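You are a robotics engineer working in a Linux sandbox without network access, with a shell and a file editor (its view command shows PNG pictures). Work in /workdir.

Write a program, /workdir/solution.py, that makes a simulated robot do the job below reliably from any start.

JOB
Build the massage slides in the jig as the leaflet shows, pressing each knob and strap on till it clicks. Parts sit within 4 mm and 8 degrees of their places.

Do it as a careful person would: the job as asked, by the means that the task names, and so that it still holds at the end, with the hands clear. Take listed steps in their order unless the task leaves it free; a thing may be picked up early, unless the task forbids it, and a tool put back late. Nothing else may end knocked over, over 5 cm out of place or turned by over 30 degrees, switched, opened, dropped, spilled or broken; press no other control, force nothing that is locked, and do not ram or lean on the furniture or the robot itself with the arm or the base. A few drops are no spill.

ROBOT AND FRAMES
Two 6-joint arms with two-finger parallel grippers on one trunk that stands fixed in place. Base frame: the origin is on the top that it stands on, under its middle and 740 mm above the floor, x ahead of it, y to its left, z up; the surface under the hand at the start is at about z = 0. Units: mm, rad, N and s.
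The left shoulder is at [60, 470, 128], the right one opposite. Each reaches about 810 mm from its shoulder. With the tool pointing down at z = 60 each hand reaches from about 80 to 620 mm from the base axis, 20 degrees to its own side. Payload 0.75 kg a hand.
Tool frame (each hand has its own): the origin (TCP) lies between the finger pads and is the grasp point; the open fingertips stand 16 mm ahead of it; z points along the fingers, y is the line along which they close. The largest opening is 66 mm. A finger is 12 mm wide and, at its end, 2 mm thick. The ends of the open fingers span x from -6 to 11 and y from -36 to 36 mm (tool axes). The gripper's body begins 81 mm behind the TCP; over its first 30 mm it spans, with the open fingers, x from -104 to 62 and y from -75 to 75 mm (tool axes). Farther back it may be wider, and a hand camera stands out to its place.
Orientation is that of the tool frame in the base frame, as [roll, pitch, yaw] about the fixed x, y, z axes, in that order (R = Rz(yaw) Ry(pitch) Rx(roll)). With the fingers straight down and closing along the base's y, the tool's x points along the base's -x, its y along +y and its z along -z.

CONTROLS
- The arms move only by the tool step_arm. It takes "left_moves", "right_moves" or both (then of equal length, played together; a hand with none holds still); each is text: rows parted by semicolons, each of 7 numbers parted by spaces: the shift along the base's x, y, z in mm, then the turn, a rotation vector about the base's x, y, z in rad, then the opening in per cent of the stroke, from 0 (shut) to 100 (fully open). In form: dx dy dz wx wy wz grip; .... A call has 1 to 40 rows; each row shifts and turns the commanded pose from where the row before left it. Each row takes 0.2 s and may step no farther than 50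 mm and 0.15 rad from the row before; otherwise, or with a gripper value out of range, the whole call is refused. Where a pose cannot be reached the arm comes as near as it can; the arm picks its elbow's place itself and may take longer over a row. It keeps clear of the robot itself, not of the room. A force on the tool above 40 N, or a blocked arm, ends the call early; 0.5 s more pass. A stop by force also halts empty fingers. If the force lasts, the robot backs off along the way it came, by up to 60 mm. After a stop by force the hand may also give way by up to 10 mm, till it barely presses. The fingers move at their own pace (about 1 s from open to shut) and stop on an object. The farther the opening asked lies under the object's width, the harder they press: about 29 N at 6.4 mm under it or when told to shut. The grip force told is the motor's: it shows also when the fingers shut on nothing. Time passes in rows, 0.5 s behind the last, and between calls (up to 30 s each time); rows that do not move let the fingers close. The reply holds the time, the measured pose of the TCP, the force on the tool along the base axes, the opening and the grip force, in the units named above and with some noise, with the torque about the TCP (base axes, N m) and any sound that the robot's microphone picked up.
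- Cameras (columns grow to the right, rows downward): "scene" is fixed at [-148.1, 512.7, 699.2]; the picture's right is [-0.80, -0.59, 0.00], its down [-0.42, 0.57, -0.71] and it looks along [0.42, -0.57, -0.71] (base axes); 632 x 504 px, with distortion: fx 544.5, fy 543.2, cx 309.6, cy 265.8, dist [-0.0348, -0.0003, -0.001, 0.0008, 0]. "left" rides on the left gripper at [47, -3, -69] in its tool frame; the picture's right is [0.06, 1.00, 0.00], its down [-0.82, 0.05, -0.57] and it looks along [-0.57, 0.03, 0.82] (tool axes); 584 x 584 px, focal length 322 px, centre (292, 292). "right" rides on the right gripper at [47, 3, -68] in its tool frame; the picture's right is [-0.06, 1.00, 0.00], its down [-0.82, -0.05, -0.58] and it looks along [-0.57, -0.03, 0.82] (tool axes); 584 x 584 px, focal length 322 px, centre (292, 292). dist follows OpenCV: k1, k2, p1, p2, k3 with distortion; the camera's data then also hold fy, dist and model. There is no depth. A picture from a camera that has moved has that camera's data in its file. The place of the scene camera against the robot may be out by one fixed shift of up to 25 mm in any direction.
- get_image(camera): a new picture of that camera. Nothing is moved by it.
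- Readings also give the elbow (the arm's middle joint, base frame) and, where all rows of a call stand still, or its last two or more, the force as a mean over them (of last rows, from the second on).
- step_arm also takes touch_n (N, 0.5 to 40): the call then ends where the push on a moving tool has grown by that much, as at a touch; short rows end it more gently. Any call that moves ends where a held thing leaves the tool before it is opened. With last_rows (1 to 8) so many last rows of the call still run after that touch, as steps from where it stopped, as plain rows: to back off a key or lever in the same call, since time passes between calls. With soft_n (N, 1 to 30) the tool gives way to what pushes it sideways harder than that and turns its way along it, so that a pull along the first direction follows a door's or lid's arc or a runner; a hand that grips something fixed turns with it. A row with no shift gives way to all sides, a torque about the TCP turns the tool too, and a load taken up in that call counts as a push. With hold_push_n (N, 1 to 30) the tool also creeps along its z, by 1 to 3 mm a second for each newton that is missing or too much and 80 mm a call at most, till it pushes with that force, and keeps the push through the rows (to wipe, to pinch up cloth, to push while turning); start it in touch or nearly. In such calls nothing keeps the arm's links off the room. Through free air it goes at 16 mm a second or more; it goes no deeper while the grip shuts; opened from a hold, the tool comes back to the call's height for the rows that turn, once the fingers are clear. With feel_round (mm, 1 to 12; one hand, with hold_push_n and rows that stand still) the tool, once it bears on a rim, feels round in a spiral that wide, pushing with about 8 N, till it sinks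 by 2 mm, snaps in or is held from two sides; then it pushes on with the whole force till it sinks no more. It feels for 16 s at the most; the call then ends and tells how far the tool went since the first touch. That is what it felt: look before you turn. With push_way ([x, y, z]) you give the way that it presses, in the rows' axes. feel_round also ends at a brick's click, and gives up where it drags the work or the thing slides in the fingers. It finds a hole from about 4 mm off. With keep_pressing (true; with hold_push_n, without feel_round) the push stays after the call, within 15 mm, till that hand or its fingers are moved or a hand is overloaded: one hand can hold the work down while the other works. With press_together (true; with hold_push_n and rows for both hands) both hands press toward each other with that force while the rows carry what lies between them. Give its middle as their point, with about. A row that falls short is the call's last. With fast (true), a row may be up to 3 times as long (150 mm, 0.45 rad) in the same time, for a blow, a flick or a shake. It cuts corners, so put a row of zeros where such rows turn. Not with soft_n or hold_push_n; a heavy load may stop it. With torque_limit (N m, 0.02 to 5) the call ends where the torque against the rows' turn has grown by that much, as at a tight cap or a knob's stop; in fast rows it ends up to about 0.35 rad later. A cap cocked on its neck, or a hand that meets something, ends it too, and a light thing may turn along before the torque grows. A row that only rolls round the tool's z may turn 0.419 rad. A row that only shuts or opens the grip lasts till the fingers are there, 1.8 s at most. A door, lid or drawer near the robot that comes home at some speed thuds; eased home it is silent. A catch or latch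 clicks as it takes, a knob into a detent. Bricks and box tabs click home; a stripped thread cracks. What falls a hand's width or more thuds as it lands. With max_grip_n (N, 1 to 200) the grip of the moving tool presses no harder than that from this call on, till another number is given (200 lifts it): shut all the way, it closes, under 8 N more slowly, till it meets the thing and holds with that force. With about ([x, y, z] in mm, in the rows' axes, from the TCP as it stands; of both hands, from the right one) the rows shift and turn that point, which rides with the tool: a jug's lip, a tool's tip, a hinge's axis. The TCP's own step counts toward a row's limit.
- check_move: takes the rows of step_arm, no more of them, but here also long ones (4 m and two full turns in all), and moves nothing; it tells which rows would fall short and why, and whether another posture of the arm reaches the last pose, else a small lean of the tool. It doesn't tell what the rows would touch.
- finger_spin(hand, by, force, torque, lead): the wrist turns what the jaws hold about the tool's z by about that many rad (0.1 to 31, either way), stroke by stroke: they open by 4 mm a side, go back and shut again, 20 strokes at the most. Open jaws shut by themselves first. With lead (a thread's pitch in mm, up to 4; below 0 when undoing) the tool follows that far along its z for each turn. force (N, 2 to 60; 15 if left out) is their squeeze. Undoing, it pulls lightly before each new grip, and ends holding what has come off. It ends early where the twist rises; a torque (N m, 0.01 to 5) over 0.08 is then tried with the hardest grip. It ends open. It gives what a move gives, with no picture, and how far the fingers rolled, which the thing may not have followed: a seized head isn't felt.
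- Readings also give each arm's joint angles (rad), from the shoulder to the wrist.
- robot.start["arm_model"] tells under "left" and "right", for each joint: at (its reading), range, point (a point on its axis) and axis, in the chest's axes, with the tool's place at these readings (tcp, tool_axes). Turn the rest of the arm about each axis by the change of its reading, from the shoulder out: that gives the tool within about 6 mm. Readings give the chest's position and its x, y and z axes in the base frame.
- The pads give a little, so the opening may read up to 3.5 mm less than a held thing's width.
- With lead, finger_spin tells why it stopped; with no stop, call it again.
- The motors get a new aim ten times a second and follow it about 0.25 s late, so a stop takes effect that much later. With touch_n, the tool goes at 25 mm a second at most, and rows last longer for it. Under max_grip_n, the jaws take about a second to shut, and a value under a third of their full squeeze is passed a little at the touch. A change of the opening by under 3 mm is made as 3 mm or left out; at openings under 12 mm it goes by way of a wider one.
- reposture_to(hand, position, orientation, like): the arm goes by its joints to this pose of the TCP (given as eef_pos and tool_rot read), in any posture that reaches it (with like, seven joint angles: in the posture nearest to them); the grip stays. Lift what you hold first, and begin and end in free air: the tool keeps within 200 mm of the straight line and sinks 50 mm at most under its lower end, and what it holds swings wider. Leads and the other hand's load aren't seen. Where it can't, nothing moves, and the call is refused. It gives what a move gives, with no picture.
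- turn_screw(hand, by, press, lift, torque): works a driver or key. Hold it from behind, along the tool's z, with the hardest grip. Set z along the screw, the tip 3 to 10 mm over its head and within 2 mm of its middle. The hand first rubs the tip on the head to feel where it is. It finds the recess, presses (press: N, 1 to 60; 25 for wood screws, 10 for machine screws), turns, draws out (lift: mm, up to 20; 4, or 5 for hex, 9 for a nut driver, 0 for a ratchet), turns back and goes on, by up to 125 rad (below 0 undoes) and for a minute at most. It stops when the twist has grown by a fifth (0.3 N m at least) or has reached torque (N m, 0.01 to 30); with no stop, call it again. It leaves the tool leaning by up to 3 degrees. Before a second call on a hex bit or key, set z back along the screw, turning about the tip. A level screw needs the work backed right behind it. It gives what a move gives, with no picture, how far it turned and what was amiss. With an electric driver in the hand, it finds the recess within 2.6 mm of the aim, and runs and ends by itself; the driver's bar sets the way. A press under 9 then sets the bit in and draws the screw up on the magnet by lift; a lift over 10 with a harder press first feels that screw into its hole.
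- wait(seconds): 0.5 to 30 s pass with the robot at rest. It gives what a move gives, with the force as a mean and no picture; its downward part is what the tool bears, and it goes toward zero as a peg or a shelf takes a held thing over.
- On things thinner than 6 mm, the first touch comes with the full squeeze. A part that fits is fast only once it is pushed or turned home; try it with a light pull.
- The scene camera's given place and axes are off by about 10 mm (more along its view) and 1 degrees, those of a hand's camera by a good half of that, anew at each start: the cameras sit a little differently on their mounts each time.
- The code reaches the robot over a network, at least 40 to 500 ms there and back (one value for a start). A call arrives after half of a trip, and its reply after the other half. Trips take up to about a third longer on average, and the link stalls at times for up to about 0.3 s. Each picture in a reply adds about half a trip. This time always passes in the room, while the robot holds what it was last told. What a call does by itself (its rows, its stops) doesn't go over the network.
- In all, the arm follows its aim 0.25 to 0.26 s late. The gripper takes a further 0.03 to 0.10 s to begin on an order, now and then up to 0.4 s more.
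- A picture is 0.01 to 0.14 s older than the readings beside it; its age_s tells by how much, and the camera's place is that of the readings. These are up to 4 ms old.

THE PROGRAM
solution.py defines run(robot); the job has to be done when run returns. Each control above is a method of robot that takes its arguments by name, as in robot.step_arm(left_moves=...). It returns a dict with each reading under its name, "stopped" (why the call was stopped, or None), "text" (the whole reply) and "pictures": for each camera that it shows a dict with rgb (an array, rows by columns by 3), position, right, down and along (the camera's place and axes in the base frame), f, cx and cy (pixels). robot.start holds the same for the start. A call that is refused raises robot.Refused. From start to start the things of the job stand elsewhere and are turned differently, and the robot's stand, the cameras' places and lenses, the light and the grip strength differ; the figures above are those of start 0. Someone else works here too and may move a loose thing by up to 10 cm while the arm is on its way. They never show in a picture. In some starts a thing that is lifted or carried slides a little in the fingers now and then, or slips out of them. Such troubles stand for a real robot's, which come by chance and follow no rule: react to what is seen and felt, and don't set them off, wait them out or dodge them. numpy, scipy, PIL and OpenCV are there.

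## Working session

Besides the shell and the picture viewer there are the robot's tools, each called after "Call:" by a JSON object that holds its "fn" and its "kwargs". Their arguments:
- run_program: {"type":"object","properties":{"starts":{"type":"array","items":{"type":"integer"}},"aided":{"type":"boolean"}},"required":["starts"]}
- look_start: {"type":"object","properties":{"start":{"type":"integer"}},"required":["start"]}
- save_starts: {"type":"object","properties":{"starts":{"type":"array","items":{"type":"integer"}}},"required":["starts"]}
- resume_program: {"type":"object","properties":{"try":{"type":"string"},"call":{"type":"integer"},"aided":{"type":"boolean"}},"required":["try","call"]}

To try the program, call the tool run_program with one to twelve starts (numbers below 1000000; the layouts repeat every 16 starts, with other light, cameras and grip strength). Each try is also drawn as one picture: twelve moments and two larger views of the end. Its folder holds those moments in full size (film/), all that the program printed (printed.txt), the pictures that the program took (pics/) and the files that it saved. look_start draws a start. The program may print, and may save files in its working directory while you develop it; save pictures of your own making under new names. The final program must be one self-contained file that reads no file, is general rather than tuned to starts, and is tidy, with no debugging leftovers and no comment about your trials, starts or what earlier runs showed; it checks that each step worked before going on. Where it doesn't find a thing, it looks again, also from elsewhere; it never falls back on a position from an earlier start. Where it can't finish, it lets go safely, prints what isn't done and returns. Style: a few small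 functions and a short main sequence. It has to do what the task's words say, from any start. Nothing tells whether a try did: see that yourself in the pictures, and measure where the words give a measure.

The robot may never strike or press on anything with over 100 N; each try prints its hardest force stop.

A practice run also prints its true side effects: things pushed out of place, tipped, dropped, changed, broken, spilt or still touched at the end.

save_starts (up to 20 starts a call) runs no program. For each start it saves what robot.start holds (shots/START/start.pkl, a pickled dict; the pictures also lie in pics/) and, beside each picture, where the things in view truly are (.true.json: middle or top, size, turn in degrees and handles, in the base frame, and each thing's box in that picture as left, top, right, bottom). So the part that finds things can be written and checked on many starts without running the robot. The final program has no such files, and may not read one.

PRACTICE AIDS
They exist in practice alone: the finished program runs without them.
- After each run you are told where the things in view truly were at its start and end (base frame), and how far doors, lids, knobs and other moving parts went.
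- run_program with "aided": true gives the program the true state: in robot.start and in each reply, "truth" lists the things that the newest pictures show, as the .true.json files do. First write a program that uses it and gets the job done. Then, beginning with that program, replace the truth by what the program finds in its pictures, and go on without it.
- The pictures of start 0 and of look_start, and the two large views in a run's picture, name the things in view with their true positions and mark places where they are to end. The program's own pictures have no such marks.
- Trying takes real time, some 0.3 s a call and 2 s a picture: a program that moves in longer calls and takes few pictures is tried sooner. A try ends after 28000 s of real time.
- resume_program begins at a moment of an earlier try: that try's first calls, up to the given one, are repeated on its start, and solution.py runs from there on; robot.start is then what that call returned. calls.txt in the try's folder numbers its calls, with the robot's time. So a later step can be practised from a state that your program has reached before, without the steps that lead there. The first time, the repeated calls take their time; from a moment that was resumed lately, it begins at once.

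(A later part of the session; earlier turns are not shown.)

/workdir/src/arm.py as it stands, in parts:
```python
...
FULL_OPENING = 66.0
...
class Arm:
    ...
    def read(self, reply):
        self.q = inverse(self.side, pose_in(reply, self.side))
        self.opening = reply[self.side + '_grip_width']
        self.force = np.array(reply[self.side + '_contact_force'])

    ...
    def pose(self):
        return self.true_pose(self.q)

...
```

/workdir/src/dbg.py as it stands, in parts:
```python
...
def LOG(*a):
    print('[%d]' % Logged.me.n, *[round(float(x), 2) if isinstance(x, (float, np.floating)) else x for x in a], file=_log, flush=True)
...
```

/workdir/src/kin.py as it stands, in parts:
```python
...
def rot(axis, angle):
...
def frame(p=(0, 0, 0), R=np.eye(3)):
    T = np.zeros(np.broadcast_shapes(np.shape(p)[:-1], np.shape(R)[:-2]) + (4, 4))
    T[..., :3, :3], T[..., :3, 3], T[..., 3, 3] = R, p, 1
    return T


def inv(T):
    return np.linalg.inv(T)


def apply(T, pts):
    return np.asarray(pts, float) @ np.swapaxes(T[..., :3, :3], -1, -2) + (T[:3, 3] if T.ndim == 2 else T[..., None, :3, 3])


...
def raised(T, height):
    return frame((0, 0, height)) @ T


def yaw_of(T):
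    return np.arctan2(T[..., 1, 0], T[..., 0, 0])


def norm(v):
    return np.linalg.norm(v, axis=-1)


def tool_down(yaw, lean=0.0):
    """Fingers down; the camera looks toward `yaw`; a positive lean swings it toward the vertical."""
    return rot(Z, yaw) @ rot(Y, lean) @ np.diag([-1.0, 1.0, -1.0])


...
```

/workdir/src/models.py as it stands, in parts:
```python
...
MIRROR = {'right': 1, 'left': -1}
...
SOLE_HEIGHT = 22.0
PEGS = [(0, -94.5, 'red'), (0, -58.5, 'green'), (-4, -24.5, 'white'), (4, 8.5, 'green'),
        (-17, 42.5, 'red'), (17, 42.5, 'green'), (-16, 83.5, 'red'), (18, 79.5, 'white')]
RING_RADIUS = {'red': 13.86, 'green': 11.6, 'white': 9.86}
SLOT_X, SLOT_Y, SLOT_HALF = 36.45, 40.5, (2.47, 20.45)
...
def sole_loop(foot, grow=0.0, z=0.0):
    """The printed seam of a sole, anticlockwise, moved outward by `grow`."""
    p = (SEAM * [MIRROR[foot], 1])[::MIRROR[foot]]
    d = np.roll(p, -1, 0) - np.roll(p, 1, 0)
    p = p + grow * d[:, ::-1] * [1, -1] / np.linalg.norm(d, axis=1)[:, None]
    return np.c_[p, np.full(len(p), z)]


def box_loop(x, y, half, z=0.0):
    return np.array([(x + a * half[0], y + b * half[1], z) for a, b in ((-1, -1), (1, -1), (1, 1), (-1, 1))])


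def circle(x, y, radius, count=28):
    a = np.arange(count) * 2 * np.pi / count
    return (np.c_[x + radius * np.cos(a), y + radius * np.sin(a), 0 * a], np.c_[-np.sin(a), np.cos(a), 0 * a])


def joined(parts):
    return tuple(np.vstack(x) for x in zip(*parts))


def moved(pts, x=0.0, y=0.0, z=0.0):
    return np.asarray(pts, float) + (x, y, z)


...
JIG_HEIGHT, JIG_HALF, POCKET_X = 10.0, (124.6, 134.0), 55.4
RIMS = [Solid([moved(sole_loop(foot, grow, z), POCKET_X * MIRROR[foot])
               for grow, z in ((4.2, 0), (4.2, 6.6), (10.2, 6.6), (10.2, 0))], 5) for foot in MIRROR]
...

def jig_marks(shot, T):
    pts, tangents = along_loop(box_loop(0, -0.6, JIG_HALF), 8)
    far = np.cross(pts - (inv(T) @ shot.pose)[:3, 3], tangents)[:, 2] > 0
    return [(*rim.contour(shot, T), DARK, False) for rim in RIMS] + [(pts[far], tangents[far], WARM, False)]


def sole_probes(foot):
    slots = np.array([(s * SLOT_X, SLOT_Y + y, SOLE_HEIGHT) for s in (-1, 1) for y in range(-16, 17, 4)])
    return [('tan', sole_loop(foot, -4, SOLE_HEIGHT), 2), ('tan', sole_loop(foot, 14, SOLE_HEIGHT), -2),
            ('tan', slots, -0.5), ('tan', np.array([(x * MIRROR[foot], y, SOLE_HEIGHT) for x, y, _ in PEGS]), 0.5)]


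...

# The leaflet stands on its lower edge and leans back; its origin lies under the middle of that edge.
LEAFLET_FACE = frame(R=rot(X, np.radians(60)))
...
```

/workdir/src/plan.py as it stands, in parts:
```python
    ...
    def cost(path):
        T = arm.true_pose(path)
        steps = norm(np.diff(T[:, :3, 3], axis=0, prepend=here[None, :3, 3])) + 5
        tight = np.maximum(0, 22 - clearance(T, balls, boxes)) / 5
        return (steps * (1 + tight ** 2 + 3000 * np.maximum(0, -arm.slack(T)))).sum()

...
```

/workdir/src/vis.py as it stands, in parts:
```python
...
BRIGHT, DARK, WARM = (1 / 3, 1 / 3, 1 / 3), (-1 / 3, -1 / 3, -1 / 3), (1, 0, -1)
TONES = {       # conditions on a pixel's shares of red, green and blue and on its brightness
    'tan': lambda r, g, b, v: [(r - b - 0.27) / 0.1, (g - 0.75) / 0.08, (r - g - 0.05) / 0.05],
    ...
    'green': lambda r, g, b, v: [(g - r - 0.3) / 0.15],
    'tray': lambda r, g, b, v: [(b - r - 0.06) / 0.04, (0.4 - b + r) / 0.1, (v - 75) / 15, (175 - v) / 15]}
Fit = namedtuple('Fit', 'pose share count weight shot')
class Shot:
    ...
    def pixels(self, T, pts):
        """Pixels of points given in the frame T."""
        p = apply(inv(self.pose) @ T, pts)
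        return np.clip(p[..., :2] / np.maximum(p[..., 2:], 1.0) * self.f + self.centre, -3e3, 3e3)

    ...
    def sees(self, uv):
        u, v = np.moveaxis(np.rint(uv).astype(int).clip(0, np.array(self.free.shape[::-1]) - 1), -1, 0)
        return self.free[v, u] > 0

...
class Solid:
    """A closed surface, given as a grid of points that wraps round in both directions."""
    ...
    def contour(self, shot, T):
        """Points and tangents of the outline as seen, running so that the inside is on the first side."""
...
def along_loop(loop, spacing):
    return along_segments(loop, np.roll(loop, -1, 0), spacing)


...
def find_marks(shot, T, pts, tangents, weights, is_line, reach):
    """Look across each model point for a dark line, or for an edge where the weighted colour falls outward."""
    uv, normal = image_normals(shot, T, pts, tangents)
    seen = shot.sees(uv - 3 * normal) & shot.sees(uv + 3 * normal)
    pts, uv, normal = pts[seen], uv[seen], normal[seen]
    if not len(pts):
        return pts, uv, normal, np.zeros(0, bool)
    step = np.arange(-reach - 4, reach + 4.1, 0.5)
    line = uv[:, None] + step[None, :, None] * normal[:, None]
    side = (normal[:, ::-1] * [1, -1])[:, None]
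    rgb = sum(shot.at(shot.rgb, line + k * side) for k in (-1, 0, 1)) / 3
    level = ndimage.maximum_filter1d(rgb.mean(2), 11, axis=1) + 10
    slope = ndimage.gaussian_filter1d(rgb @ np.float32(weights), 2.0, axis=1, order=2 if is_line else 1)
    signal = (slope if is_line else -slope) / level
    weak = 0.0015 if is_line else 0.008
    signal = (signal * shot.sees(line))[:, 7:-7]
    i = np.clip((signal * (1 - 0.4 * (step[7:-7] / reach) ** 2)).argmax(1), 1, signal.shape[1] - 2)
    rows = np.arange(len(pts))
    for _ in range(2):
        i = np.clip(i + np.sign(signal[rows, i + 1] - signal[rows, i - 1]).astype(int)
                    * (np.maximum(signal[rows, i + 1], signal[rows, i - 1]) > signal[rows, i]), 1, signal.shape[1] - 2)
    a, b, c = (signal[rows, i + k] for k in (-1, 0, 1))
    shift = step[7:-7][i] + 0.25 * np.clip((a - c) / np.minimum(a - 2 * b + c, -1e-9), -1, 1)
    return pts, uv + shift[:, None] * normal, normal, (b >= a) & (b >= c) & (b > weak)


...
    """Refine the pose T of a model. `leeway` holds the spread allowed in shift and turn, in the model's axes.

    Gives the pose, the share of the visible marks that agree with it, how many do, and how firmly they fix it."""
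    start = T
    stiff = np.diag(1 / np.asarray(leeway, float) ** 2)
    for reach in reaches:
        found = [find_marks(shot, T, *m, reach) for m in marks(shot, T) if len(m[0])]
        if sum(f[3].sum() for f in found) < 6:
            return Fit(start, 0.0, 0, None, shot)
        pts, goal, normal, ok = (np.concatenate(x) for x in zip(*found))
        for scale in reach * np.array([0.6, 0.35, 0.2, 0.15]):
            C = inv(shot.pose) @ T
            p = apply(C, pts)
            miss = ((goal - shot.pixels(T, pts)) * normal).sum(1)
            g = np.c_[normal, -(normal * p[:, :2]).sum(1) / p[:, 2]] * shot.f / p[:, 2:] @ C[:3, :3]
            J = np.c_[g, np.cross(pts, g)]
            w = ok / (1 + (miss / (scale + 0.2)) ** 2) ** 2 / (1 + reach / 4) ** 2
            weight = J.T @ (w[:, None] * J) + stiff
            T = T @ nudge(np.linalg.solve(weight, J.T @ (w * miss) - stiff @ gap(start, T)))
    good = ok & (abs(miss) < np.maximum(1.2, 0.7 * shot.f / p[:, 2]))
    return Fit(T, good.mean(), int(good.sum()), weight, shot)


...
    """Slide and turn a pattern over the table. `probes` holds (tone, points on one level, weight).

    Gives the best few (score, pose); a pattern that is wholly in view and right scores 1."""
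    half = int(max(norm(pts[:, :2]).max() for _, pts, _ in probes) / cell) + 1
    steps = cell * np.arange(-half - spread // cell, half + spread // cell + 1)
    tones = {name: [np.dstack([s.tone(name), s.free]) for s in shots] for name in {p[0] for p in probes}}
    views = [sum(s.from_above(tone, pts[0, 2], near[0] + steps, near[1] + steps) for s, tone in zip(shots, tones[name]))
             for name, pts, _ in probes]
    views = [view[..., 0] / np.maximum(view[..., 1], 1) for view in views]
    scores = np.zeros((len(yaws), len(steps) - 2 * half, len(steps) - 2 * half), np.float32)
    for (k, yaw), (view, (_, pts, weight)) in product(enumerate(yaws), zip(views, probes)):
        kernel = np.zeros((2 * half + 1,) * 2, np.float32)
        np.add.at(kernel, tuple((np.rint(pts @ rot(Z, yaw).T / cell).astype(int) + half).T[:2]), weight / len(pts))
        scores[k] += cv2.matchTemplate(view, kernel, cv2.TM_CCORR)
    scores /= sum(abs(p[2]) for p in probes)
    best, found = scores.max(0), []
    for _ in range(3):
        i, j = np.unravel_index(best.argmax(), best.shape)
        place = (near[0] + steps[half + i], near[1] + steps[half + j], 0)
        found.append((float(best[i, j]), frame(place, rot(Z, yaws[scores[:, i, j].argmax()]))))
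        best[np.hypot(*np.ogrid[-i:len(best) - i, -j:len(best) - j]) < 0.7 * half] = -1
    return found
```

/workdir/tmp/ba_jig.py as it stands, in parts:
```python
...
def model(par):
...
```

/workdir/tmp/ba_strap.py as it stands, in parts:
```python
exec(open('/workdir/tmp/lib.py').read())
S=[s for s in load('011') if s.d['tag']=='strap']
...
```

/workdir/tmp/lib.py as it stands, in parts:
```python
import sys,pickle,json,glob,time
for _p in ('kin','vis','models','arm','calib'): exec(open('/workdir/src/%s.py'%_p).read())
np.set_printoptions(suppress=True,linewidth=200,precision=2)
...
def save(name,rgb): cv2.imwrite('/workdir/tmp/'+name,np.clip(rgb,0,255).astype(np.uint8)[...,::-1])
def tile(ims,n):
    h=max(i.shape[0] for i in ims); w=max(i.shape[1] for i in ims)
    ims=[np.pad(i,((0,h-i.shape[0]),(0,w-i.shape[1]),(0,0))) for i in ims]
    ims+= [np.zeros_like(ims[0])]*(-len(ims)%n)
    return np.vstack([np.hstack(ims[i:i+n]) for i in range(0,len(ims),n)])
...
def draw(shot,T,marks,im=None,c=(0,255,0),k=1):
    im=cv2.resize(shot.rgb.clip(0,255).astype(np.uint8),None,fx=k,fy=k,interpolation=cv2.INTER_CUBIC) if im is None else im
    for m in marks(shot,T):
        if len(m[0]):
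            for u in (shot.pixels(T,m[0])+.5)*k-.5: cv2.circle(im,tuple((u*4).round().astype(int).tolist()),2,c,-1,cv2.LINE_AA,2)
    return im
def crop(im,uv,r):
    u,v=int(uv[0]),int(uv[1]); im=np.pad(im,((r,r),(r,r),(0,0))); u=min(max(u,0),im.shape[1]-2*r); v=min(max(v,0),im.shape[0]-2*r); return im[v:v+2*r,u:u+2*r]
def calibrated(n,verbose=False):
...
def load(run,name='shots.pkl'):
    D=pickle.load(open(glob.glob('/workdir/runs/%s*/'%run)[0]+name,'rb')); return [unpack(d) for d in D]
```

View /workdir/tmp/a.png

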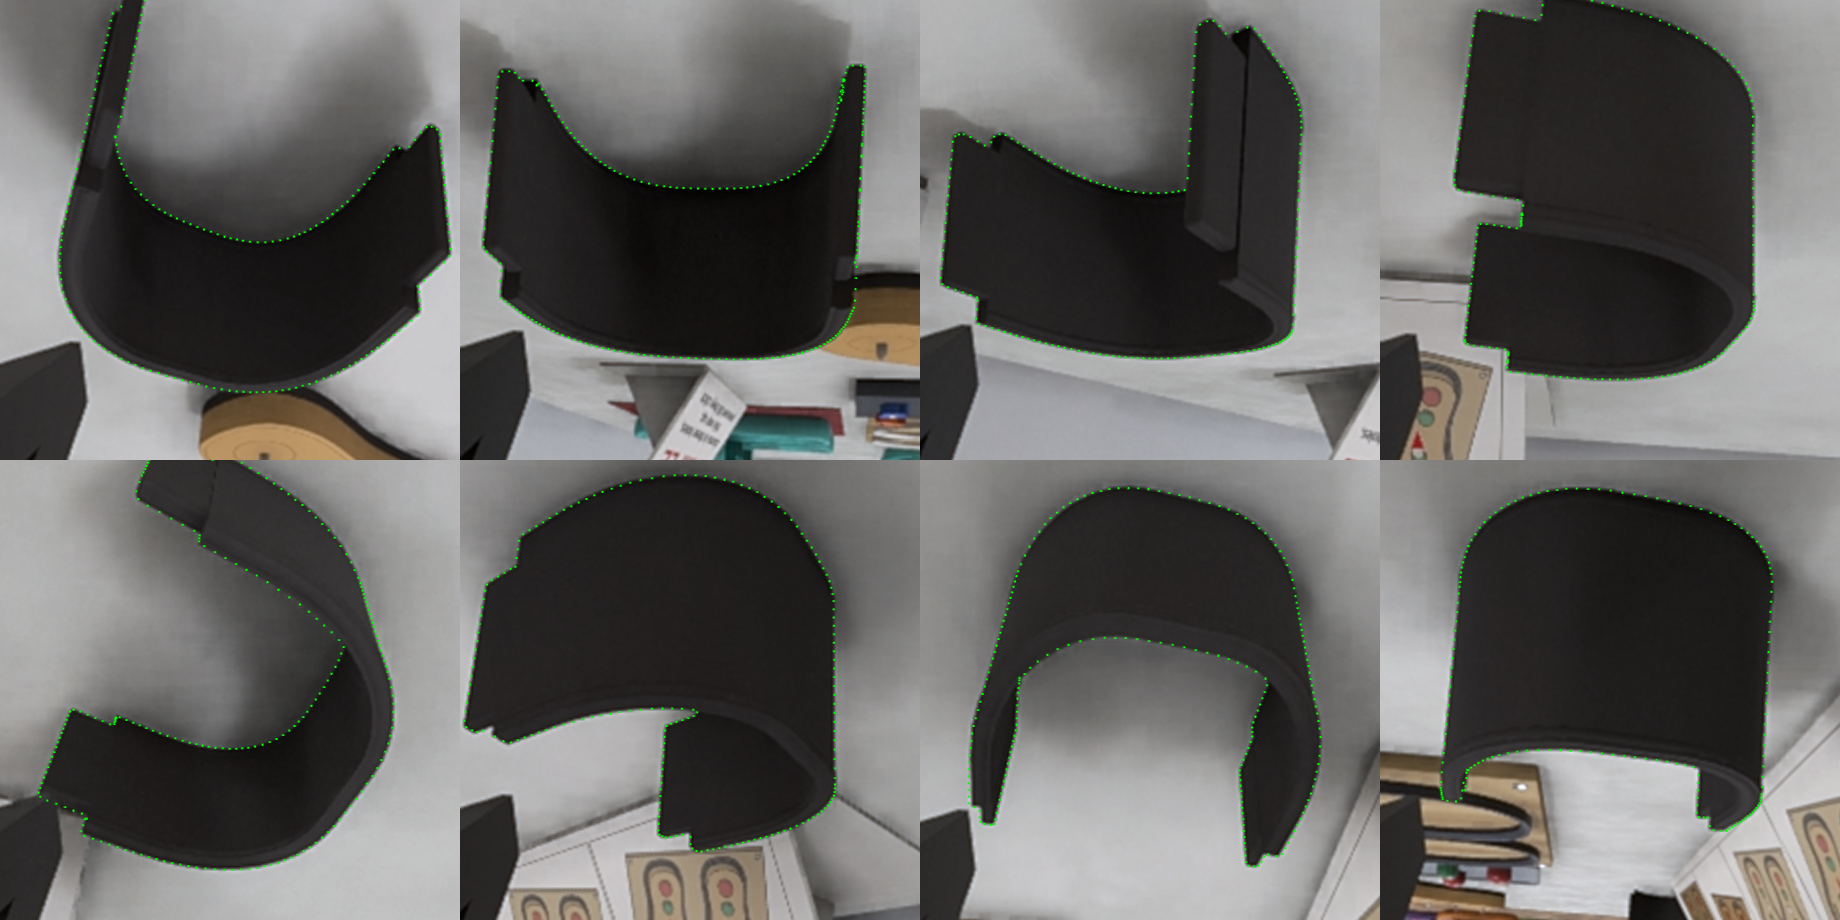

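```bash
cd /workdir && python3 - <<'EOF'
s=open('/workdir/src/vis.py').read()
s=s.replace('''    signal = (slope if is_line else -slope) / level
''','''    signal = (norm(slope) if slope.ndim == 3 else slope if is_line else -slope) / level
''')
s=s.replace('''or for an edge where the weighted colour falls outward."""''','''or for an edge where the weighted colour falls outward.

    With a matrix of weights, any change of colour counts as an edge."""''')
s=s.replace("TONES = {","ANY_CHANGE = np.eye(3) - 0.2\nTONES = {")
open('/workdir/src/vis.py','w').write(s)
EOF
cat > tmp/ba_knob.py <<'EOF'
exec(open('/workdir/tmp/lib.py').read())
S=[s for s in load('011') if s.d['tag']=='knob']
K=[('red',246,175),('green',294,171),('white',250,223),('green',202,226),('red',150,182),('green',198,178),('red',298,219),('white',154,230)]
def knob(p):
    R,H,h,n=p; a=np.linspace(0,np.pi/2,6); prof=[(0,0),(R,0)]+list(zip(R*np.cos(a).clip(0)**(2/n),h+(H-h)*np.sin(a)**(2/n)))
    b=np.arange(20)*np.pi/10
    return np.array([np.c_[r*np.cos(b),r*np.sin(b),0*b+z] for r,z in prof])
def marks(p): so=Solid(knob(p),1.5); return lambda shot,T:[(*so.contour(shot,T),ANY_CHANGE,False)]
ims=[]
for kind,p in (('red',[12,16,9,2]),('green',[10,15,9,2]),('white',[8,14,9,2])):
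    p=np.array(p,float); F=[]
    for s in S:
        for k,x,y in K:
            T=frame((x,y,4)); uv=s.pixels(T,[0,0,8])
            if k==kind and s.sees(uv+[[30,30],[-30,30],[0,-40]]).all() and norm(s.pose[:3,3]-T[:3,3])<200:
                f=fit(s,T,marks(p),[5,5,2,1e-4,1e-4,1e-4],(12,8,5,3,2)); F.append(f)
    print(kind,np.array([f.share for f in F])); F=[f for f in F if f.share>.7]; Ts=[f.pose for f in F]
    def edges(g): return np.vstack([g.reshape(-1,3)]*2),np.vstack([np.roll(g,-1,0).reshape(-1,3),np.roll(g,-1,1).reshape(-1,3)])
    for it in range(6):
        A,B=edges(knob(p)); O=[]
        for f,T in zip(F,Ts):
            P,uv,nr,ok=find_marks(f.shot,T,*marks(p)(f.shot,T)[0],3); d=B-A; t=np.clip(((P[:,None]-A)*d).sum(2)/((d*d).sum(1)+1e-9),0,1); k=norm(A+t[...,None]*d-P[:,None]).argmin(1); O.append((k,t[np.arange(len(k)),k],uv,nr))
        def res(x):
            A,B=edges(knob(x[:4])); out=[]
            for f,T,(k,t,uv,nr),dx in zip(F,Ts,O,x[4:].reshape(-1,3)):
                out+=[((uv-f.shot.pixels(T@frame(dx),A[k]+t[:,None]*(B-A)[k]))*nr).sum(1),[(T[2,3]+dx[2]-4)*.7]]
            return np.r_[np.concatenate(out),(x[:4]-p)*.5]
        r=optimize.least_squares(res,np.r_[p,np.zeros(3*len(F))],loss='cauchy',f_scale=.7,x_scale='jac',max_nfev=8); p=r.x[:4]; Ts=[T@frame(dx) for T,dx in zip(Ts,r.x[4:].reshape(-1,3))]
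    print(p,np.median(abs(r.fun)).round(2),np.percentile(abs(r.fun),90).round(2),np.array([T[2,3] for T in Ts]))
    ims+=[crop(draw(f.shot,T,marks(p),k=3,c=(255,255,0)),f.shot.pixels(T,[0,0,8])*3,130) for f,T in list(zip(F,Ts))[-6:]]
save('a.png',tile(ims,6))
EOF
python3 tmp/ba_knob.py
```

```text
red [1.   0.99 1.   1.   0.9  1.   0.97 1.  ]
[11.65 17.01  9.93  1.63] 0.15 0.65 [3.7  3.54 2.95 4.99 2.68 4.53 4.65 5.32]
green [0.93 0.93 0.85 0.91 0.96 0.97 1.   0.9 ]
[ 9.82 14.17  8.76  1.86] 0.33 1.15 [3.89 2.33 3.53 3.56 6.08 5.91 5.54 4.97]
white [0.98 1.   1.   0.93 0.93 0.98 1.   0.95]
[ 8.07 13.95  9.25  1.82] 0.12 0.74 [4.18 4.08 4.23 2.97 5.05 3.94 4.2  3.62]
```

View /workdir/tmp/a.png

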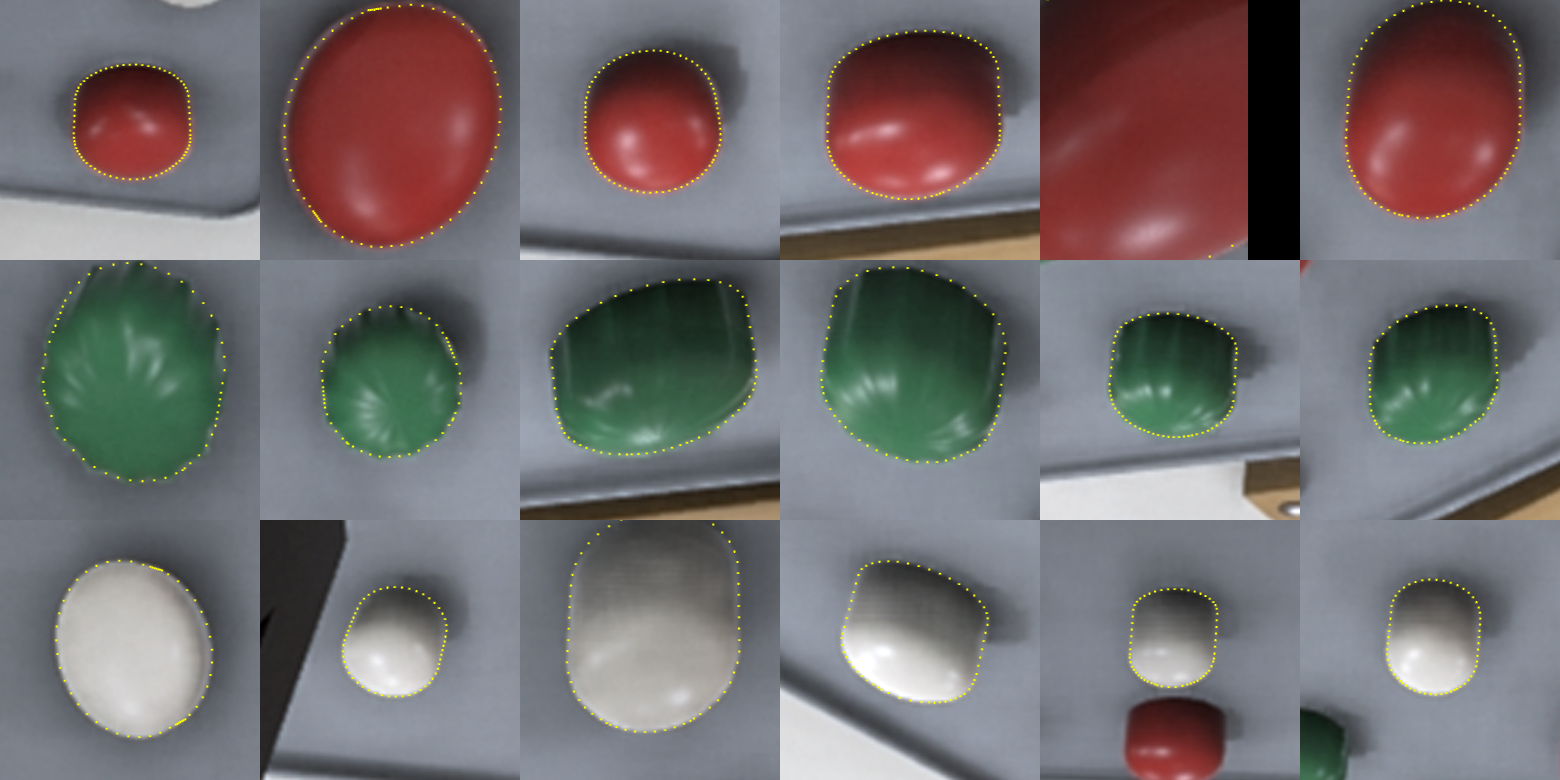

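```bash
cd /workdir
python3 - <<'EOF'
s=open('/workdir/src/vis.py').read()
s=s.replace('''def fit(shot, T, marks, leeway, reaches):
    """Refine the pose T of a model. `leeway` holds the spread allowed in shift and turn, in the model's axes.
''','''def fit(shot, T, marks, leeway, reaches, axes=np.eye(3)):
    """Refine the pose T of a model. `leeway` holds the spread allowed in shift along and turn about `axes`.
''')
s=s.replace('''    stiff = np.diag(1 / np.asarray(leeway, float) ** 2)
''','''    root = np.kron(np.eye(2), T[:3, :3].T @ axes) / leeway
    stiff = root @ root.T
''')
s=s.replace('''    'tray': lambda''','''    'white': lambda r, g, b, v: [(0.03 - b + r) / 0.04, (0.2 - r + b) / 0.05, (v - 120) / 25],
    'tray': lambda''')
s=s.replace("def search(shots, probes, near, spread, yaws, cell=4.0):","def search(shots, probes, near, spread, yaws, cell, count=1):").replace("for _ in range(3):\n        i, j","for _ in range(count):\n        i, j").replace("< 0.7 * half] = -1","< half] = -1")
open('/workdir/src/vis.py','w').write(s)
m=open('/workdir/src/models.py').read()
m=m[:m.index("def sole_probes")]+m[m.index("# The leaflet stands"):]
open('/workdir/src/models.py','w').write(m)
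EOF
cat > src/kinds.py <<'EOF'


# A Rest is a way in which a loose part lies on a level: its pose there, the pattern that it shows, the turns to try.
# A Grip is a tool pose in the part's frame, with the width held, the opening to come with, and a cost.
Rest = namedtuple('Rest', 'pose probes yaws')
Grip = namedtuple('Grip', 'pose width opening cost')
Kind = namedtuple('Kind', 'name marks rests bounds symmetries grips balls cell')


def turns(count, span=2 * np.pi):
    return np.arange(count) * span / count


def fingertips_at(point, R):
    return frame(point, R) @ frame((-2.5, 0, -16))


def sole_kind(foot):
    slots = joined([along_loop(box_loop(s * SLOT_X, SLOT_Y, SLOT_HALF), 2.5) for s in (-1, 1)])
    rings = joined([circle(x * MIRROR[foot], y, RING_RADIUS[colour]) for x, y, colour in PEGS])
    lines = joined([along_loop(sole_loop(foot), 3), rings])
    edge = along_loop(sole_loop(foot, 2.7, -1), 3)

    def marks(shot, T, rough=False):
        if rough:
            return [(*far_side(shot, T, *edge), WARM, False), (*slots, DARK, False)]
        return [(*lines, BRIGHT, True), (*slots, DARK, False)]

    probes = [('tan', sole_loop(foot, -4), 2), ('tan', sole_loop(foot, 14), -2), ('tan', slots[0] * (0.97, 1, 1), -0.5),
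              ('tan', rings[0], 0.5)]
    grips = [Grip(fingertips_at((0.5 * MIRROR[foot], -42, -12 + 5 * abs(lean)), tool_down(way * np.pi / 2, lean)),
                  57.5, FULL_OPENING, 6 * abs(lean) + 0.5 * (way < 0)) for way in (1, -1) for lean in (0, -0.25, -0.5)]
    balls = [(x, y, -10, r) for x, y, r in ((0, -105, 16), (-18, -85, 13), (18, -85, 13), (0, -30, 13), (-33, 25, 13),
                                            (33, 25, 13), (-33, 75, 13), (33, 75, 13), (0, 108, 13))]
    rest = Rest(frame((0, 0, SOLE_HEIGHT)), [(t, moved(p, z=SOLE_HEIGHT), w) for t, p, w in probes], turns(72))
    return Kind(foot + ' sole', marks, [rest], ((-46, -121, -22), (46, 121, 0)), frame()[None], grips, balls, 4)


def knob_kind(colour, radius, height):
    dome = np.linspace(0, np.pi / 2, 5)
    profile = [(0, 0), (radius, 0), *zip(radius * np.cos(dome) ** 1.1, height * (0.63 + 0.37 * np.sin(dome) ** 1.1))]
    solid = Solid([moved(circle(0, 0, r, 20)[0], z=z) for r, z in profile], 1.5)
    probes = [(colour, moved(circle(0, 0, 0.5 * radius)[0], z=0.8 * height), 1),
              (colour, moved(circle(0, 0, radius + 8)[0], z=0.5 * height), -1)]
    grips = [Grip(fingertips_at((0, 0, 2.5 + 5 * abs(lean)), tool_down(0, lean)), 2 * radius, 2 * radius + 16,
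                  12 * lean ** 2) for lean in (0, -0.2, -0.4, -0.55)]
    return Kind(colour + ' knob', lambda shot, T, rough=False: [(*solid.contour(shot, T), ANY_CHANGE, False)],
                [Rest(frame(), probes, [0])], ((-radius + 1, -radius + 1, 0), (radius - 1, radius - 1, height)),
                frame(R=rot(Z, turns(24))), grips, [(0, 0, height / 2, radius)], 2)


# A strap as it stands in a sole: its tabs reach down from the origin, which lies in the sole's top face.
TAB_LENGTH, STRAP_HALF, STRAP_TOP = 13.0, 25.8, 56.0
ARCH = np.array([(37.3, 0), (37.0, 12.9), (36.0, 23.0), (34.1, 31.3), (31.4, 37.8), (28.2, 43.1), (24.4, 47.0),
                 (20.3, 49.9), (15.3, 52.0), (9.1, 53.3), (0, 53.7)])
ARCH = np.vstack([ARCH, ARCH[-2::-1] * (-1, 1)])


def strap_kind():
    d = np.gradient(ARCH, axis=0)
    outward = d[:, ::-1] * (1, -1) / norm(d)[:, None]
    tab = [(36.5, z, 1, 0, thick, wide) for z, thick, wide in ((-13, 0, 0), (-13, 1.6, 19), (-11.5, 1.9, 19.35), (0, 1.9, 19.35))]
    cuts = (tab + [(*p, *n, 2.3, STRAP_HALF) for p, n in zip(ARCH, outward)]
            + [(-x, z, -1, 0, thick, wide) for x, z, _, _, thick, wide in tab[::-1]])
    solid = Solid([[(x + i * thick * nx, j * wide, z + i * thick * nz) for i, j in ((1, 1), (1, -1), (-1, -1), (-1, 1))]
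                   for x, z, nx, nz, thick, wide in cuts])

    def wall(grow, y):
        p = np.vstack([ARCH + grow * outward] + [[(s * (36.5 + grow), z)] for s in (-1, 1) for z in (-10, -4, 6)])
        return np.insert(p, 1, y, axis=1)

    def across(x, z, half):
        return np.array([(s * x, y, z) for s in (-1, 1) for y in np.linspace(-half, half, 7)])

    lying = frame((0, 22, STRAP_HALF), rot(X, np.pi / 2))
    standing = frame((0, 0, TAB_LENGTH))
    mouth = np.array([(x, 0, z) for x in (-15, 0, 15) for z in (-25, -10, 5, 20)])
    shows = [(lying, [(wall(0, y), 1) for y in (-20, 0, 22)] + [(wall(16, y), -0.8) for y in (-26, 26)]
              + [(moved(mouth, y=y), -0.5) for y in (-26, 26)], turns(36)),
             (standing, [(across(x, z, 20), 1) for x, z in ((36, -6), (36, 25), (22, 50), (7, 54))]
              + [(along_loop(box_loop(0, 0, (55, 42), z), 10)[0], -1.5) for z in (-13, 50)], turns(18, np.pi))]
    rests = [Rest(T, [('dark', apply(T, p), w) for p, w in probes], yaws) for T, probes, yaws in shows]

    grips = [Grip(fingertips_at((0, 0, 44 + 5 * abs(lean)), tool_down(0, lean)), 2 * STRAP_HALF, FULL_OPENING,
                  12 * lean ** 2) for lean in (0, -0.2, -0.4)]
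    edge_on = rot(X, -np.pi / 2)
    for i, way, lean in product((1, 3, 6, 10, 14, 17, 19), (1, -1), (0, -0.35, -0.7)):
        along = np.arctan2(-d[i, 1] * way, d[i, 0] * way)
        grips.append(Grip(fingertips_at((ARCH[i, 0], 11, ARCH[i, 1]), edge_on @ tool_down(along, lean)), 4.6, 30, 1))
    for side, (yaw, lean) in product((-1, 1), ((np.pi / 2, -0.9), (np.pi / 2, -0.75), (-np.pi / 2, 0.6), (-np.pi / 2, 0.75))):
        grips.append(Grip(fingertips_at((37.1 * side, 11, 2), edge_on @ tool_down(yaw, lean)), 4.6, 24, 1))
    balls = [(x, y, z, 12) for x, z in ((-33, -1), (33, -1), (-23, 40), (23, 40)) for y in (-14, 14)]
    return Kind('strap', lambda shot, T, rough=False: [(*solid.contour(shot, T), DARK, False)], rests,
                ((-40, -26, -TAB_LENGTH), (40, 26, STRAP_TOP)), frame(R=rot(Z, turns(2))), grips, balls, 3)


SOLES = {foot: sole_kind(foot) for foot in MIRROR}
KNOBS = {'red': knob_kind('red', 11.8, 16.3), 'green': knob_kind('green', 9.85, 14.6), 'white': knob_kind('white', 8.05, 14.0)}
STRAP = strap_kind()
TRAY_FLOOR, TRAY_HALF = 4.0, (104, 56)
TRAY_PROBES = [('tray', along_loop(box_loop(0, 0, np.add(TRAY_HALF, grow), TRAY_FLOOR), 6)[0], weight)
               for grow, weight in ((-9, 1), (9, -1))]


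def refit(shot, kind, T, shift=8.0):
    """The pose of a resting part that is thought to lie about at T."""
    reach = float(np.clip(shift * shot.f / norm(shot.pose[:3, 3] - T[:3, 3]), 4, 25))
    spin = 1e-4 if len(kind.symmetries) > 2 else 0.1
    T = fit(shot, T, lambda s, P: kind.marks(s, P, True), (shift, shift, 1.5, 1e-3, 1e-3, spin), (reach, reach, reach / 2, 4)).pose
    return fit(shot, T, kind.marks, (shift, shift, 3, spin / 5, spin / 5, spin), (4, 3, 2))


def spot(shot, kind, near, spread, level=0.0, count=1):
    """Fits of the parts of a kind that a picture shows around a place."""
    found = []
    for rest in kind.rests:
        probes = [(tone, moved(pts, z=level), weight) for tone, pts, weight in rest.probes]
        found += [refit(shot, kind, raised(T, level) @ rest.pose)
                  for score, T in search([shot], probes, near, spread, rest.yaws, kind.cell, count) if score > 0.4]
    return sorted((f for f in found if f.share > 0.7), key=lambda f: -f.count * f.share)
EOF
python3 - <<'EOF'
m=open('/workdir/src/models.py').read()
m=m.replace('''def jig_marks(shot, T):
    pts, tangents = along_loop(box_loop(0, -0.6, JIG_HALF), 8)
    far = np.cross(pts - (inv(T) @ shot.pose)[:3, 3], tangents)[:, 2] > 0
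    return [(*rim.contour(shot, T), DARK, False) for rim in RIMS] + [(pts[far], tangents[far], WARM, False)]
''','''def far_side(shot, T, pts, tangents):
    far = np.cross(pts - (inv(T) @ shot.pose)[:3, 3], tangents)[:, 2] > 0
    return pts[far], tangents[far]


def jig_marks(shot, T):
    board = far_side(shot, T, *along_loop(box_loop(0, -0.6, JIG_HALF), 8))
    return [(*rim.contour(shot, T), DARK, False) for rim in RIMS] + [(*board, WARM, False)]
''')
open('/workdir/src/models.py','w').write(m)
EOF
sed -i "s/for _p in ('kin','vis','models','arm','calib')/for _p in ('kin','vis','models','arm','kinds','calib','plan')/" tmp/lib.py
cat > tmp/t4.py <<'EOF'
exec(open('/workdir/tmp/lib.py').read())
for n in range(16):
    S,arms,jig=calibrated(n); t=time.time()
    print(n,end=' ')
    for foot in MIRROR:
        print(foot[0].upper(),' '.join('%.2f/%d'%(f.share,f.count) for s in S for f in spot(s,SOLES[foot],(350,jig[1,3]-400*MIRROR[foot]),300)),end=' ')
    print('%.1fs'%(time.time()-t)); t=time.time()
    F=[(i,f) for i,s in enumerate(S) for f in spot(s,STRAP,(480,jig[1,3]),480,count=3)]
    print('    ',' '.join('%d:%.2f/%d(%d,%d,%d%s)'%(i,f.share,f.count,*apply(f.pose,(0,0,22))[:2],np.degrees(yaw_of(f.pose)),'S' if f.pose[2,2]>.5 else '') for i,f in F),'%.1fs'%(time.time()-t))
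EOF
python3 tmp/t4.py
```

```text
0 R 0.81/196 0.93/429 1.00/201 0.88/463 L 0.98/485 0.88/393 0.97/490 2.8s
     2:0.71/117(602,220,21) 3:1.00/215(606,219,13) 4:1.00/208(608,220,13) 5:1.00/177(610,220,14) 10:1.00/167(626,-398,61) 10:0.84/108(616,-392,62S) 11:0.99/304(627,-398,61) 11:0.74/175(613,-391,63S) 12:1.00/263(629,-398,63) 13:0.99/203(628,-396,63) 5.7s
1 R 0.99/457 0.99/314 0.99/521 L 0.74/286 0.87/310 0.95/475 0.82/190 0.88/461 2.8s
     3:0.96/212(567,181,120) 4:0.95/204(568,181,120) 5:0.97/195(571,181,120) 10:0.95/251(475,-249,68) 11:0.92/271(475,-249,68) 12:0.98/216(476,-249,68) 13:1.00/175(472,-250,69) 5.5s
2 R 0.89/450 0.96/455 0.88/293 L 0.99/376 2.7s
     3:0.89/208(438,291,-122) 4:0.92/157(438,298,-122) 5:1.00/204(441,304,-122) 6:0.99/140(446,295,-123) 10:1.00/227(477,-397,-160) 12:1.00/123(478,-398,-159) 13:1.00/215(478,-395,-160) 5.5s
3 R 0.89/375 0.90/414 0.96/380 0.89/201 0.82/268 0.86/452 L 0.92/451 0.99/347 2.8s
     3:0.96/213(548,210,172) 4:0.97/208(547,212,172) 5:0.95/185(541,216,172) 9:0.72/149(505,-400,-72) 12:0.97/202(522,-378,-87) 13:1.00/229(514,-386,-86) 5.6s
4 R 0.84/375 0.98/434 0.99/425 0.85/434 L 0.99/425 0.97/507 0.98/415 2.8s
     3:0.99/284(484,101,68) 4:0.99/295(484,105,69) 4:0.77/161(478,107,68S) 5:0.92/253(488,105,70) 5:0.78/201(480,107,68S) 10:0.91/211(442,-275,91) 11:0.97/212(444,-276,90) 12:0.95/215(444,-276,90) 5.6s
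5 R 0.99/520 1.00/204 L 0.98/438 0.93/368 0.98/353 0.99/221 2.7s
     3:0.94/199(544,26,89) 5:1.00/116(527,29,89) 7:0.97/226(515,-614,-97) 8:0.98/250(513,-614,-97) 9:1.00/248(512,-615,-98) 10:0.99/202(551,55,91) 11:1.00/124(549,53,91) 12:1.00/191(551,54,91) 5.5s
6 R 0.83/436 0.97/320 0.95/427 L 0.99/297 0.94/492 0.91/478 0.96/441 2.7s
     3:0.98/214(561,172,153) 4:0.99/206(564,165,153) 5:1.00/186(564,160,152) 9:0.99/119(592,-488,153) 10:0.99/196(593,-490,153) 12:0.71/193(240,-151,-83) 13:0.97/201(591,-488,153) 5.2s
7 R 0.93/362 0.98/511 0.96/504 L 0.87/390 0.80/419 0.88/443 2.6s
     3:1.00/222(541,179,0) 4:1.00/212(542,178,0) 5:1.00/196(543,178,0) 9:0.99/207(555,-425,-1) 10:0.78/161(556,-428,11) 10:1.00/99(537,181,-1) 12:1.00/133(557,-427,0) 13:1.00/210(555,-425,-1) 5.2s
8 R 0.89/294 0.99/429 0.98/511 L 0.87/457 0.76/360 0.72/288 2.6s
     3:0.91/204(438,90,118) 4:0.91/168(435,88,117) 5:0.78/142(431,87,106) 9:0.98/149(501,-363,71) 10:0.97/208(502,-365,72) 13:0.99/214(501,-364,72) 5.4s
9 R 0.95/231 0.89/329 0.96/470 L 0.99/521 0.78/192 0.93/489 2.8s
     3:0.98/215(484,264,172) 4:0.99/210(486,265,172) 5:1.00/207(487,264,172) 9:1.00/115(588,-294,27) 10:1.00/211(588,-292,28) 11:1.00/203(589,-293,28) 13:0.78/108(583,-295,3) 5.6s
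10 R 0.97/450 0.94/340 0.93/487 L 1.00/435 0.97/447 1.00/522 2.7s
     3:0.97/219(468,221,177) 4:0.98/187(470,222,177) 5:1.00/209(473,223,177) 9:1.00/133(591,-402,-153) 10:0.98/192(592,-403,-153) 11:1.00/135(592,-404,-153) 13:1.00/201(593,-403,-153) 5.4s
11 R 0.89/356 0.98/516 0.94/400 L 0.99/390 0.93/410 0.98/418 2.6s
     3:0.99/254(462,240,91) 4:0.94/188(463,240,91) 5:0.97/298(465,240,91) 5:0.81/206(457,239,90S) 9:0.99/197(587,-352,-163) 11:1.00/149(586,-355,-162) 13:1.00/208(587,-353,-163) 5.3s
12 R 0.98/478 0.99/385 L 0.98/511 0.90/473 0.93/459 2.6s
     3:1.00/217(551,87,-70) 4:1.00/215(552,96,-70) 5:0.99/198(558,104,-71) 7:0.99/206(488,-582,-104) 8:0.98/205(486,-582,-104) 9:0.96/260(485,-583,-104) 13:1.00/247(485,-583,-106) 5.3s
13 R 0.79/391 0.95/490 0.72/207 L 0.99/495 1.00/199 2.6s
     3:0.84/223(406,200,-124) 4:0.97/225(409,197,-124) 5:0.99/215(412,194,-124) 6:1.00/100(397,197,-124) 10:0.92/230(490,-157,-87) 11:0.92/216(490,-157,-87) 12:0.90/205(492,-157,-87) 5.2s
14 R 0.98/506 0.99/344 L 0.98/333 0.93/487 2.5s
     4:0.96/116(538,-13,79) 7:0.99/184(482,-525,76) 8:0.99/133(478,-526,76) 9:1.00/220(479,-525,75) 10:0.99/163(565,-33,79) 10:1.00/134(477,-525,75) 11:1.00/133(563,-33,79) 12:0.99/164(564,-34,79) 13:0.98/284(476,-525,75) 13:0.81/176(469,-523,75S) 5.2s
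15 R 0.92/387 0.94/169 0.76/191 0.86/452 L 0.95/446 0.91/394 0.94/492 2.6s
     3:0.94/218(447,151,0) 4:0.91/205(447,151,0) 5:0.97/203(448,152,1) 9:0.99/179(533,-359,3) 12:1.00/200(530,-362,4) 13:0.99/212(533,-361,3) 5.2s
```

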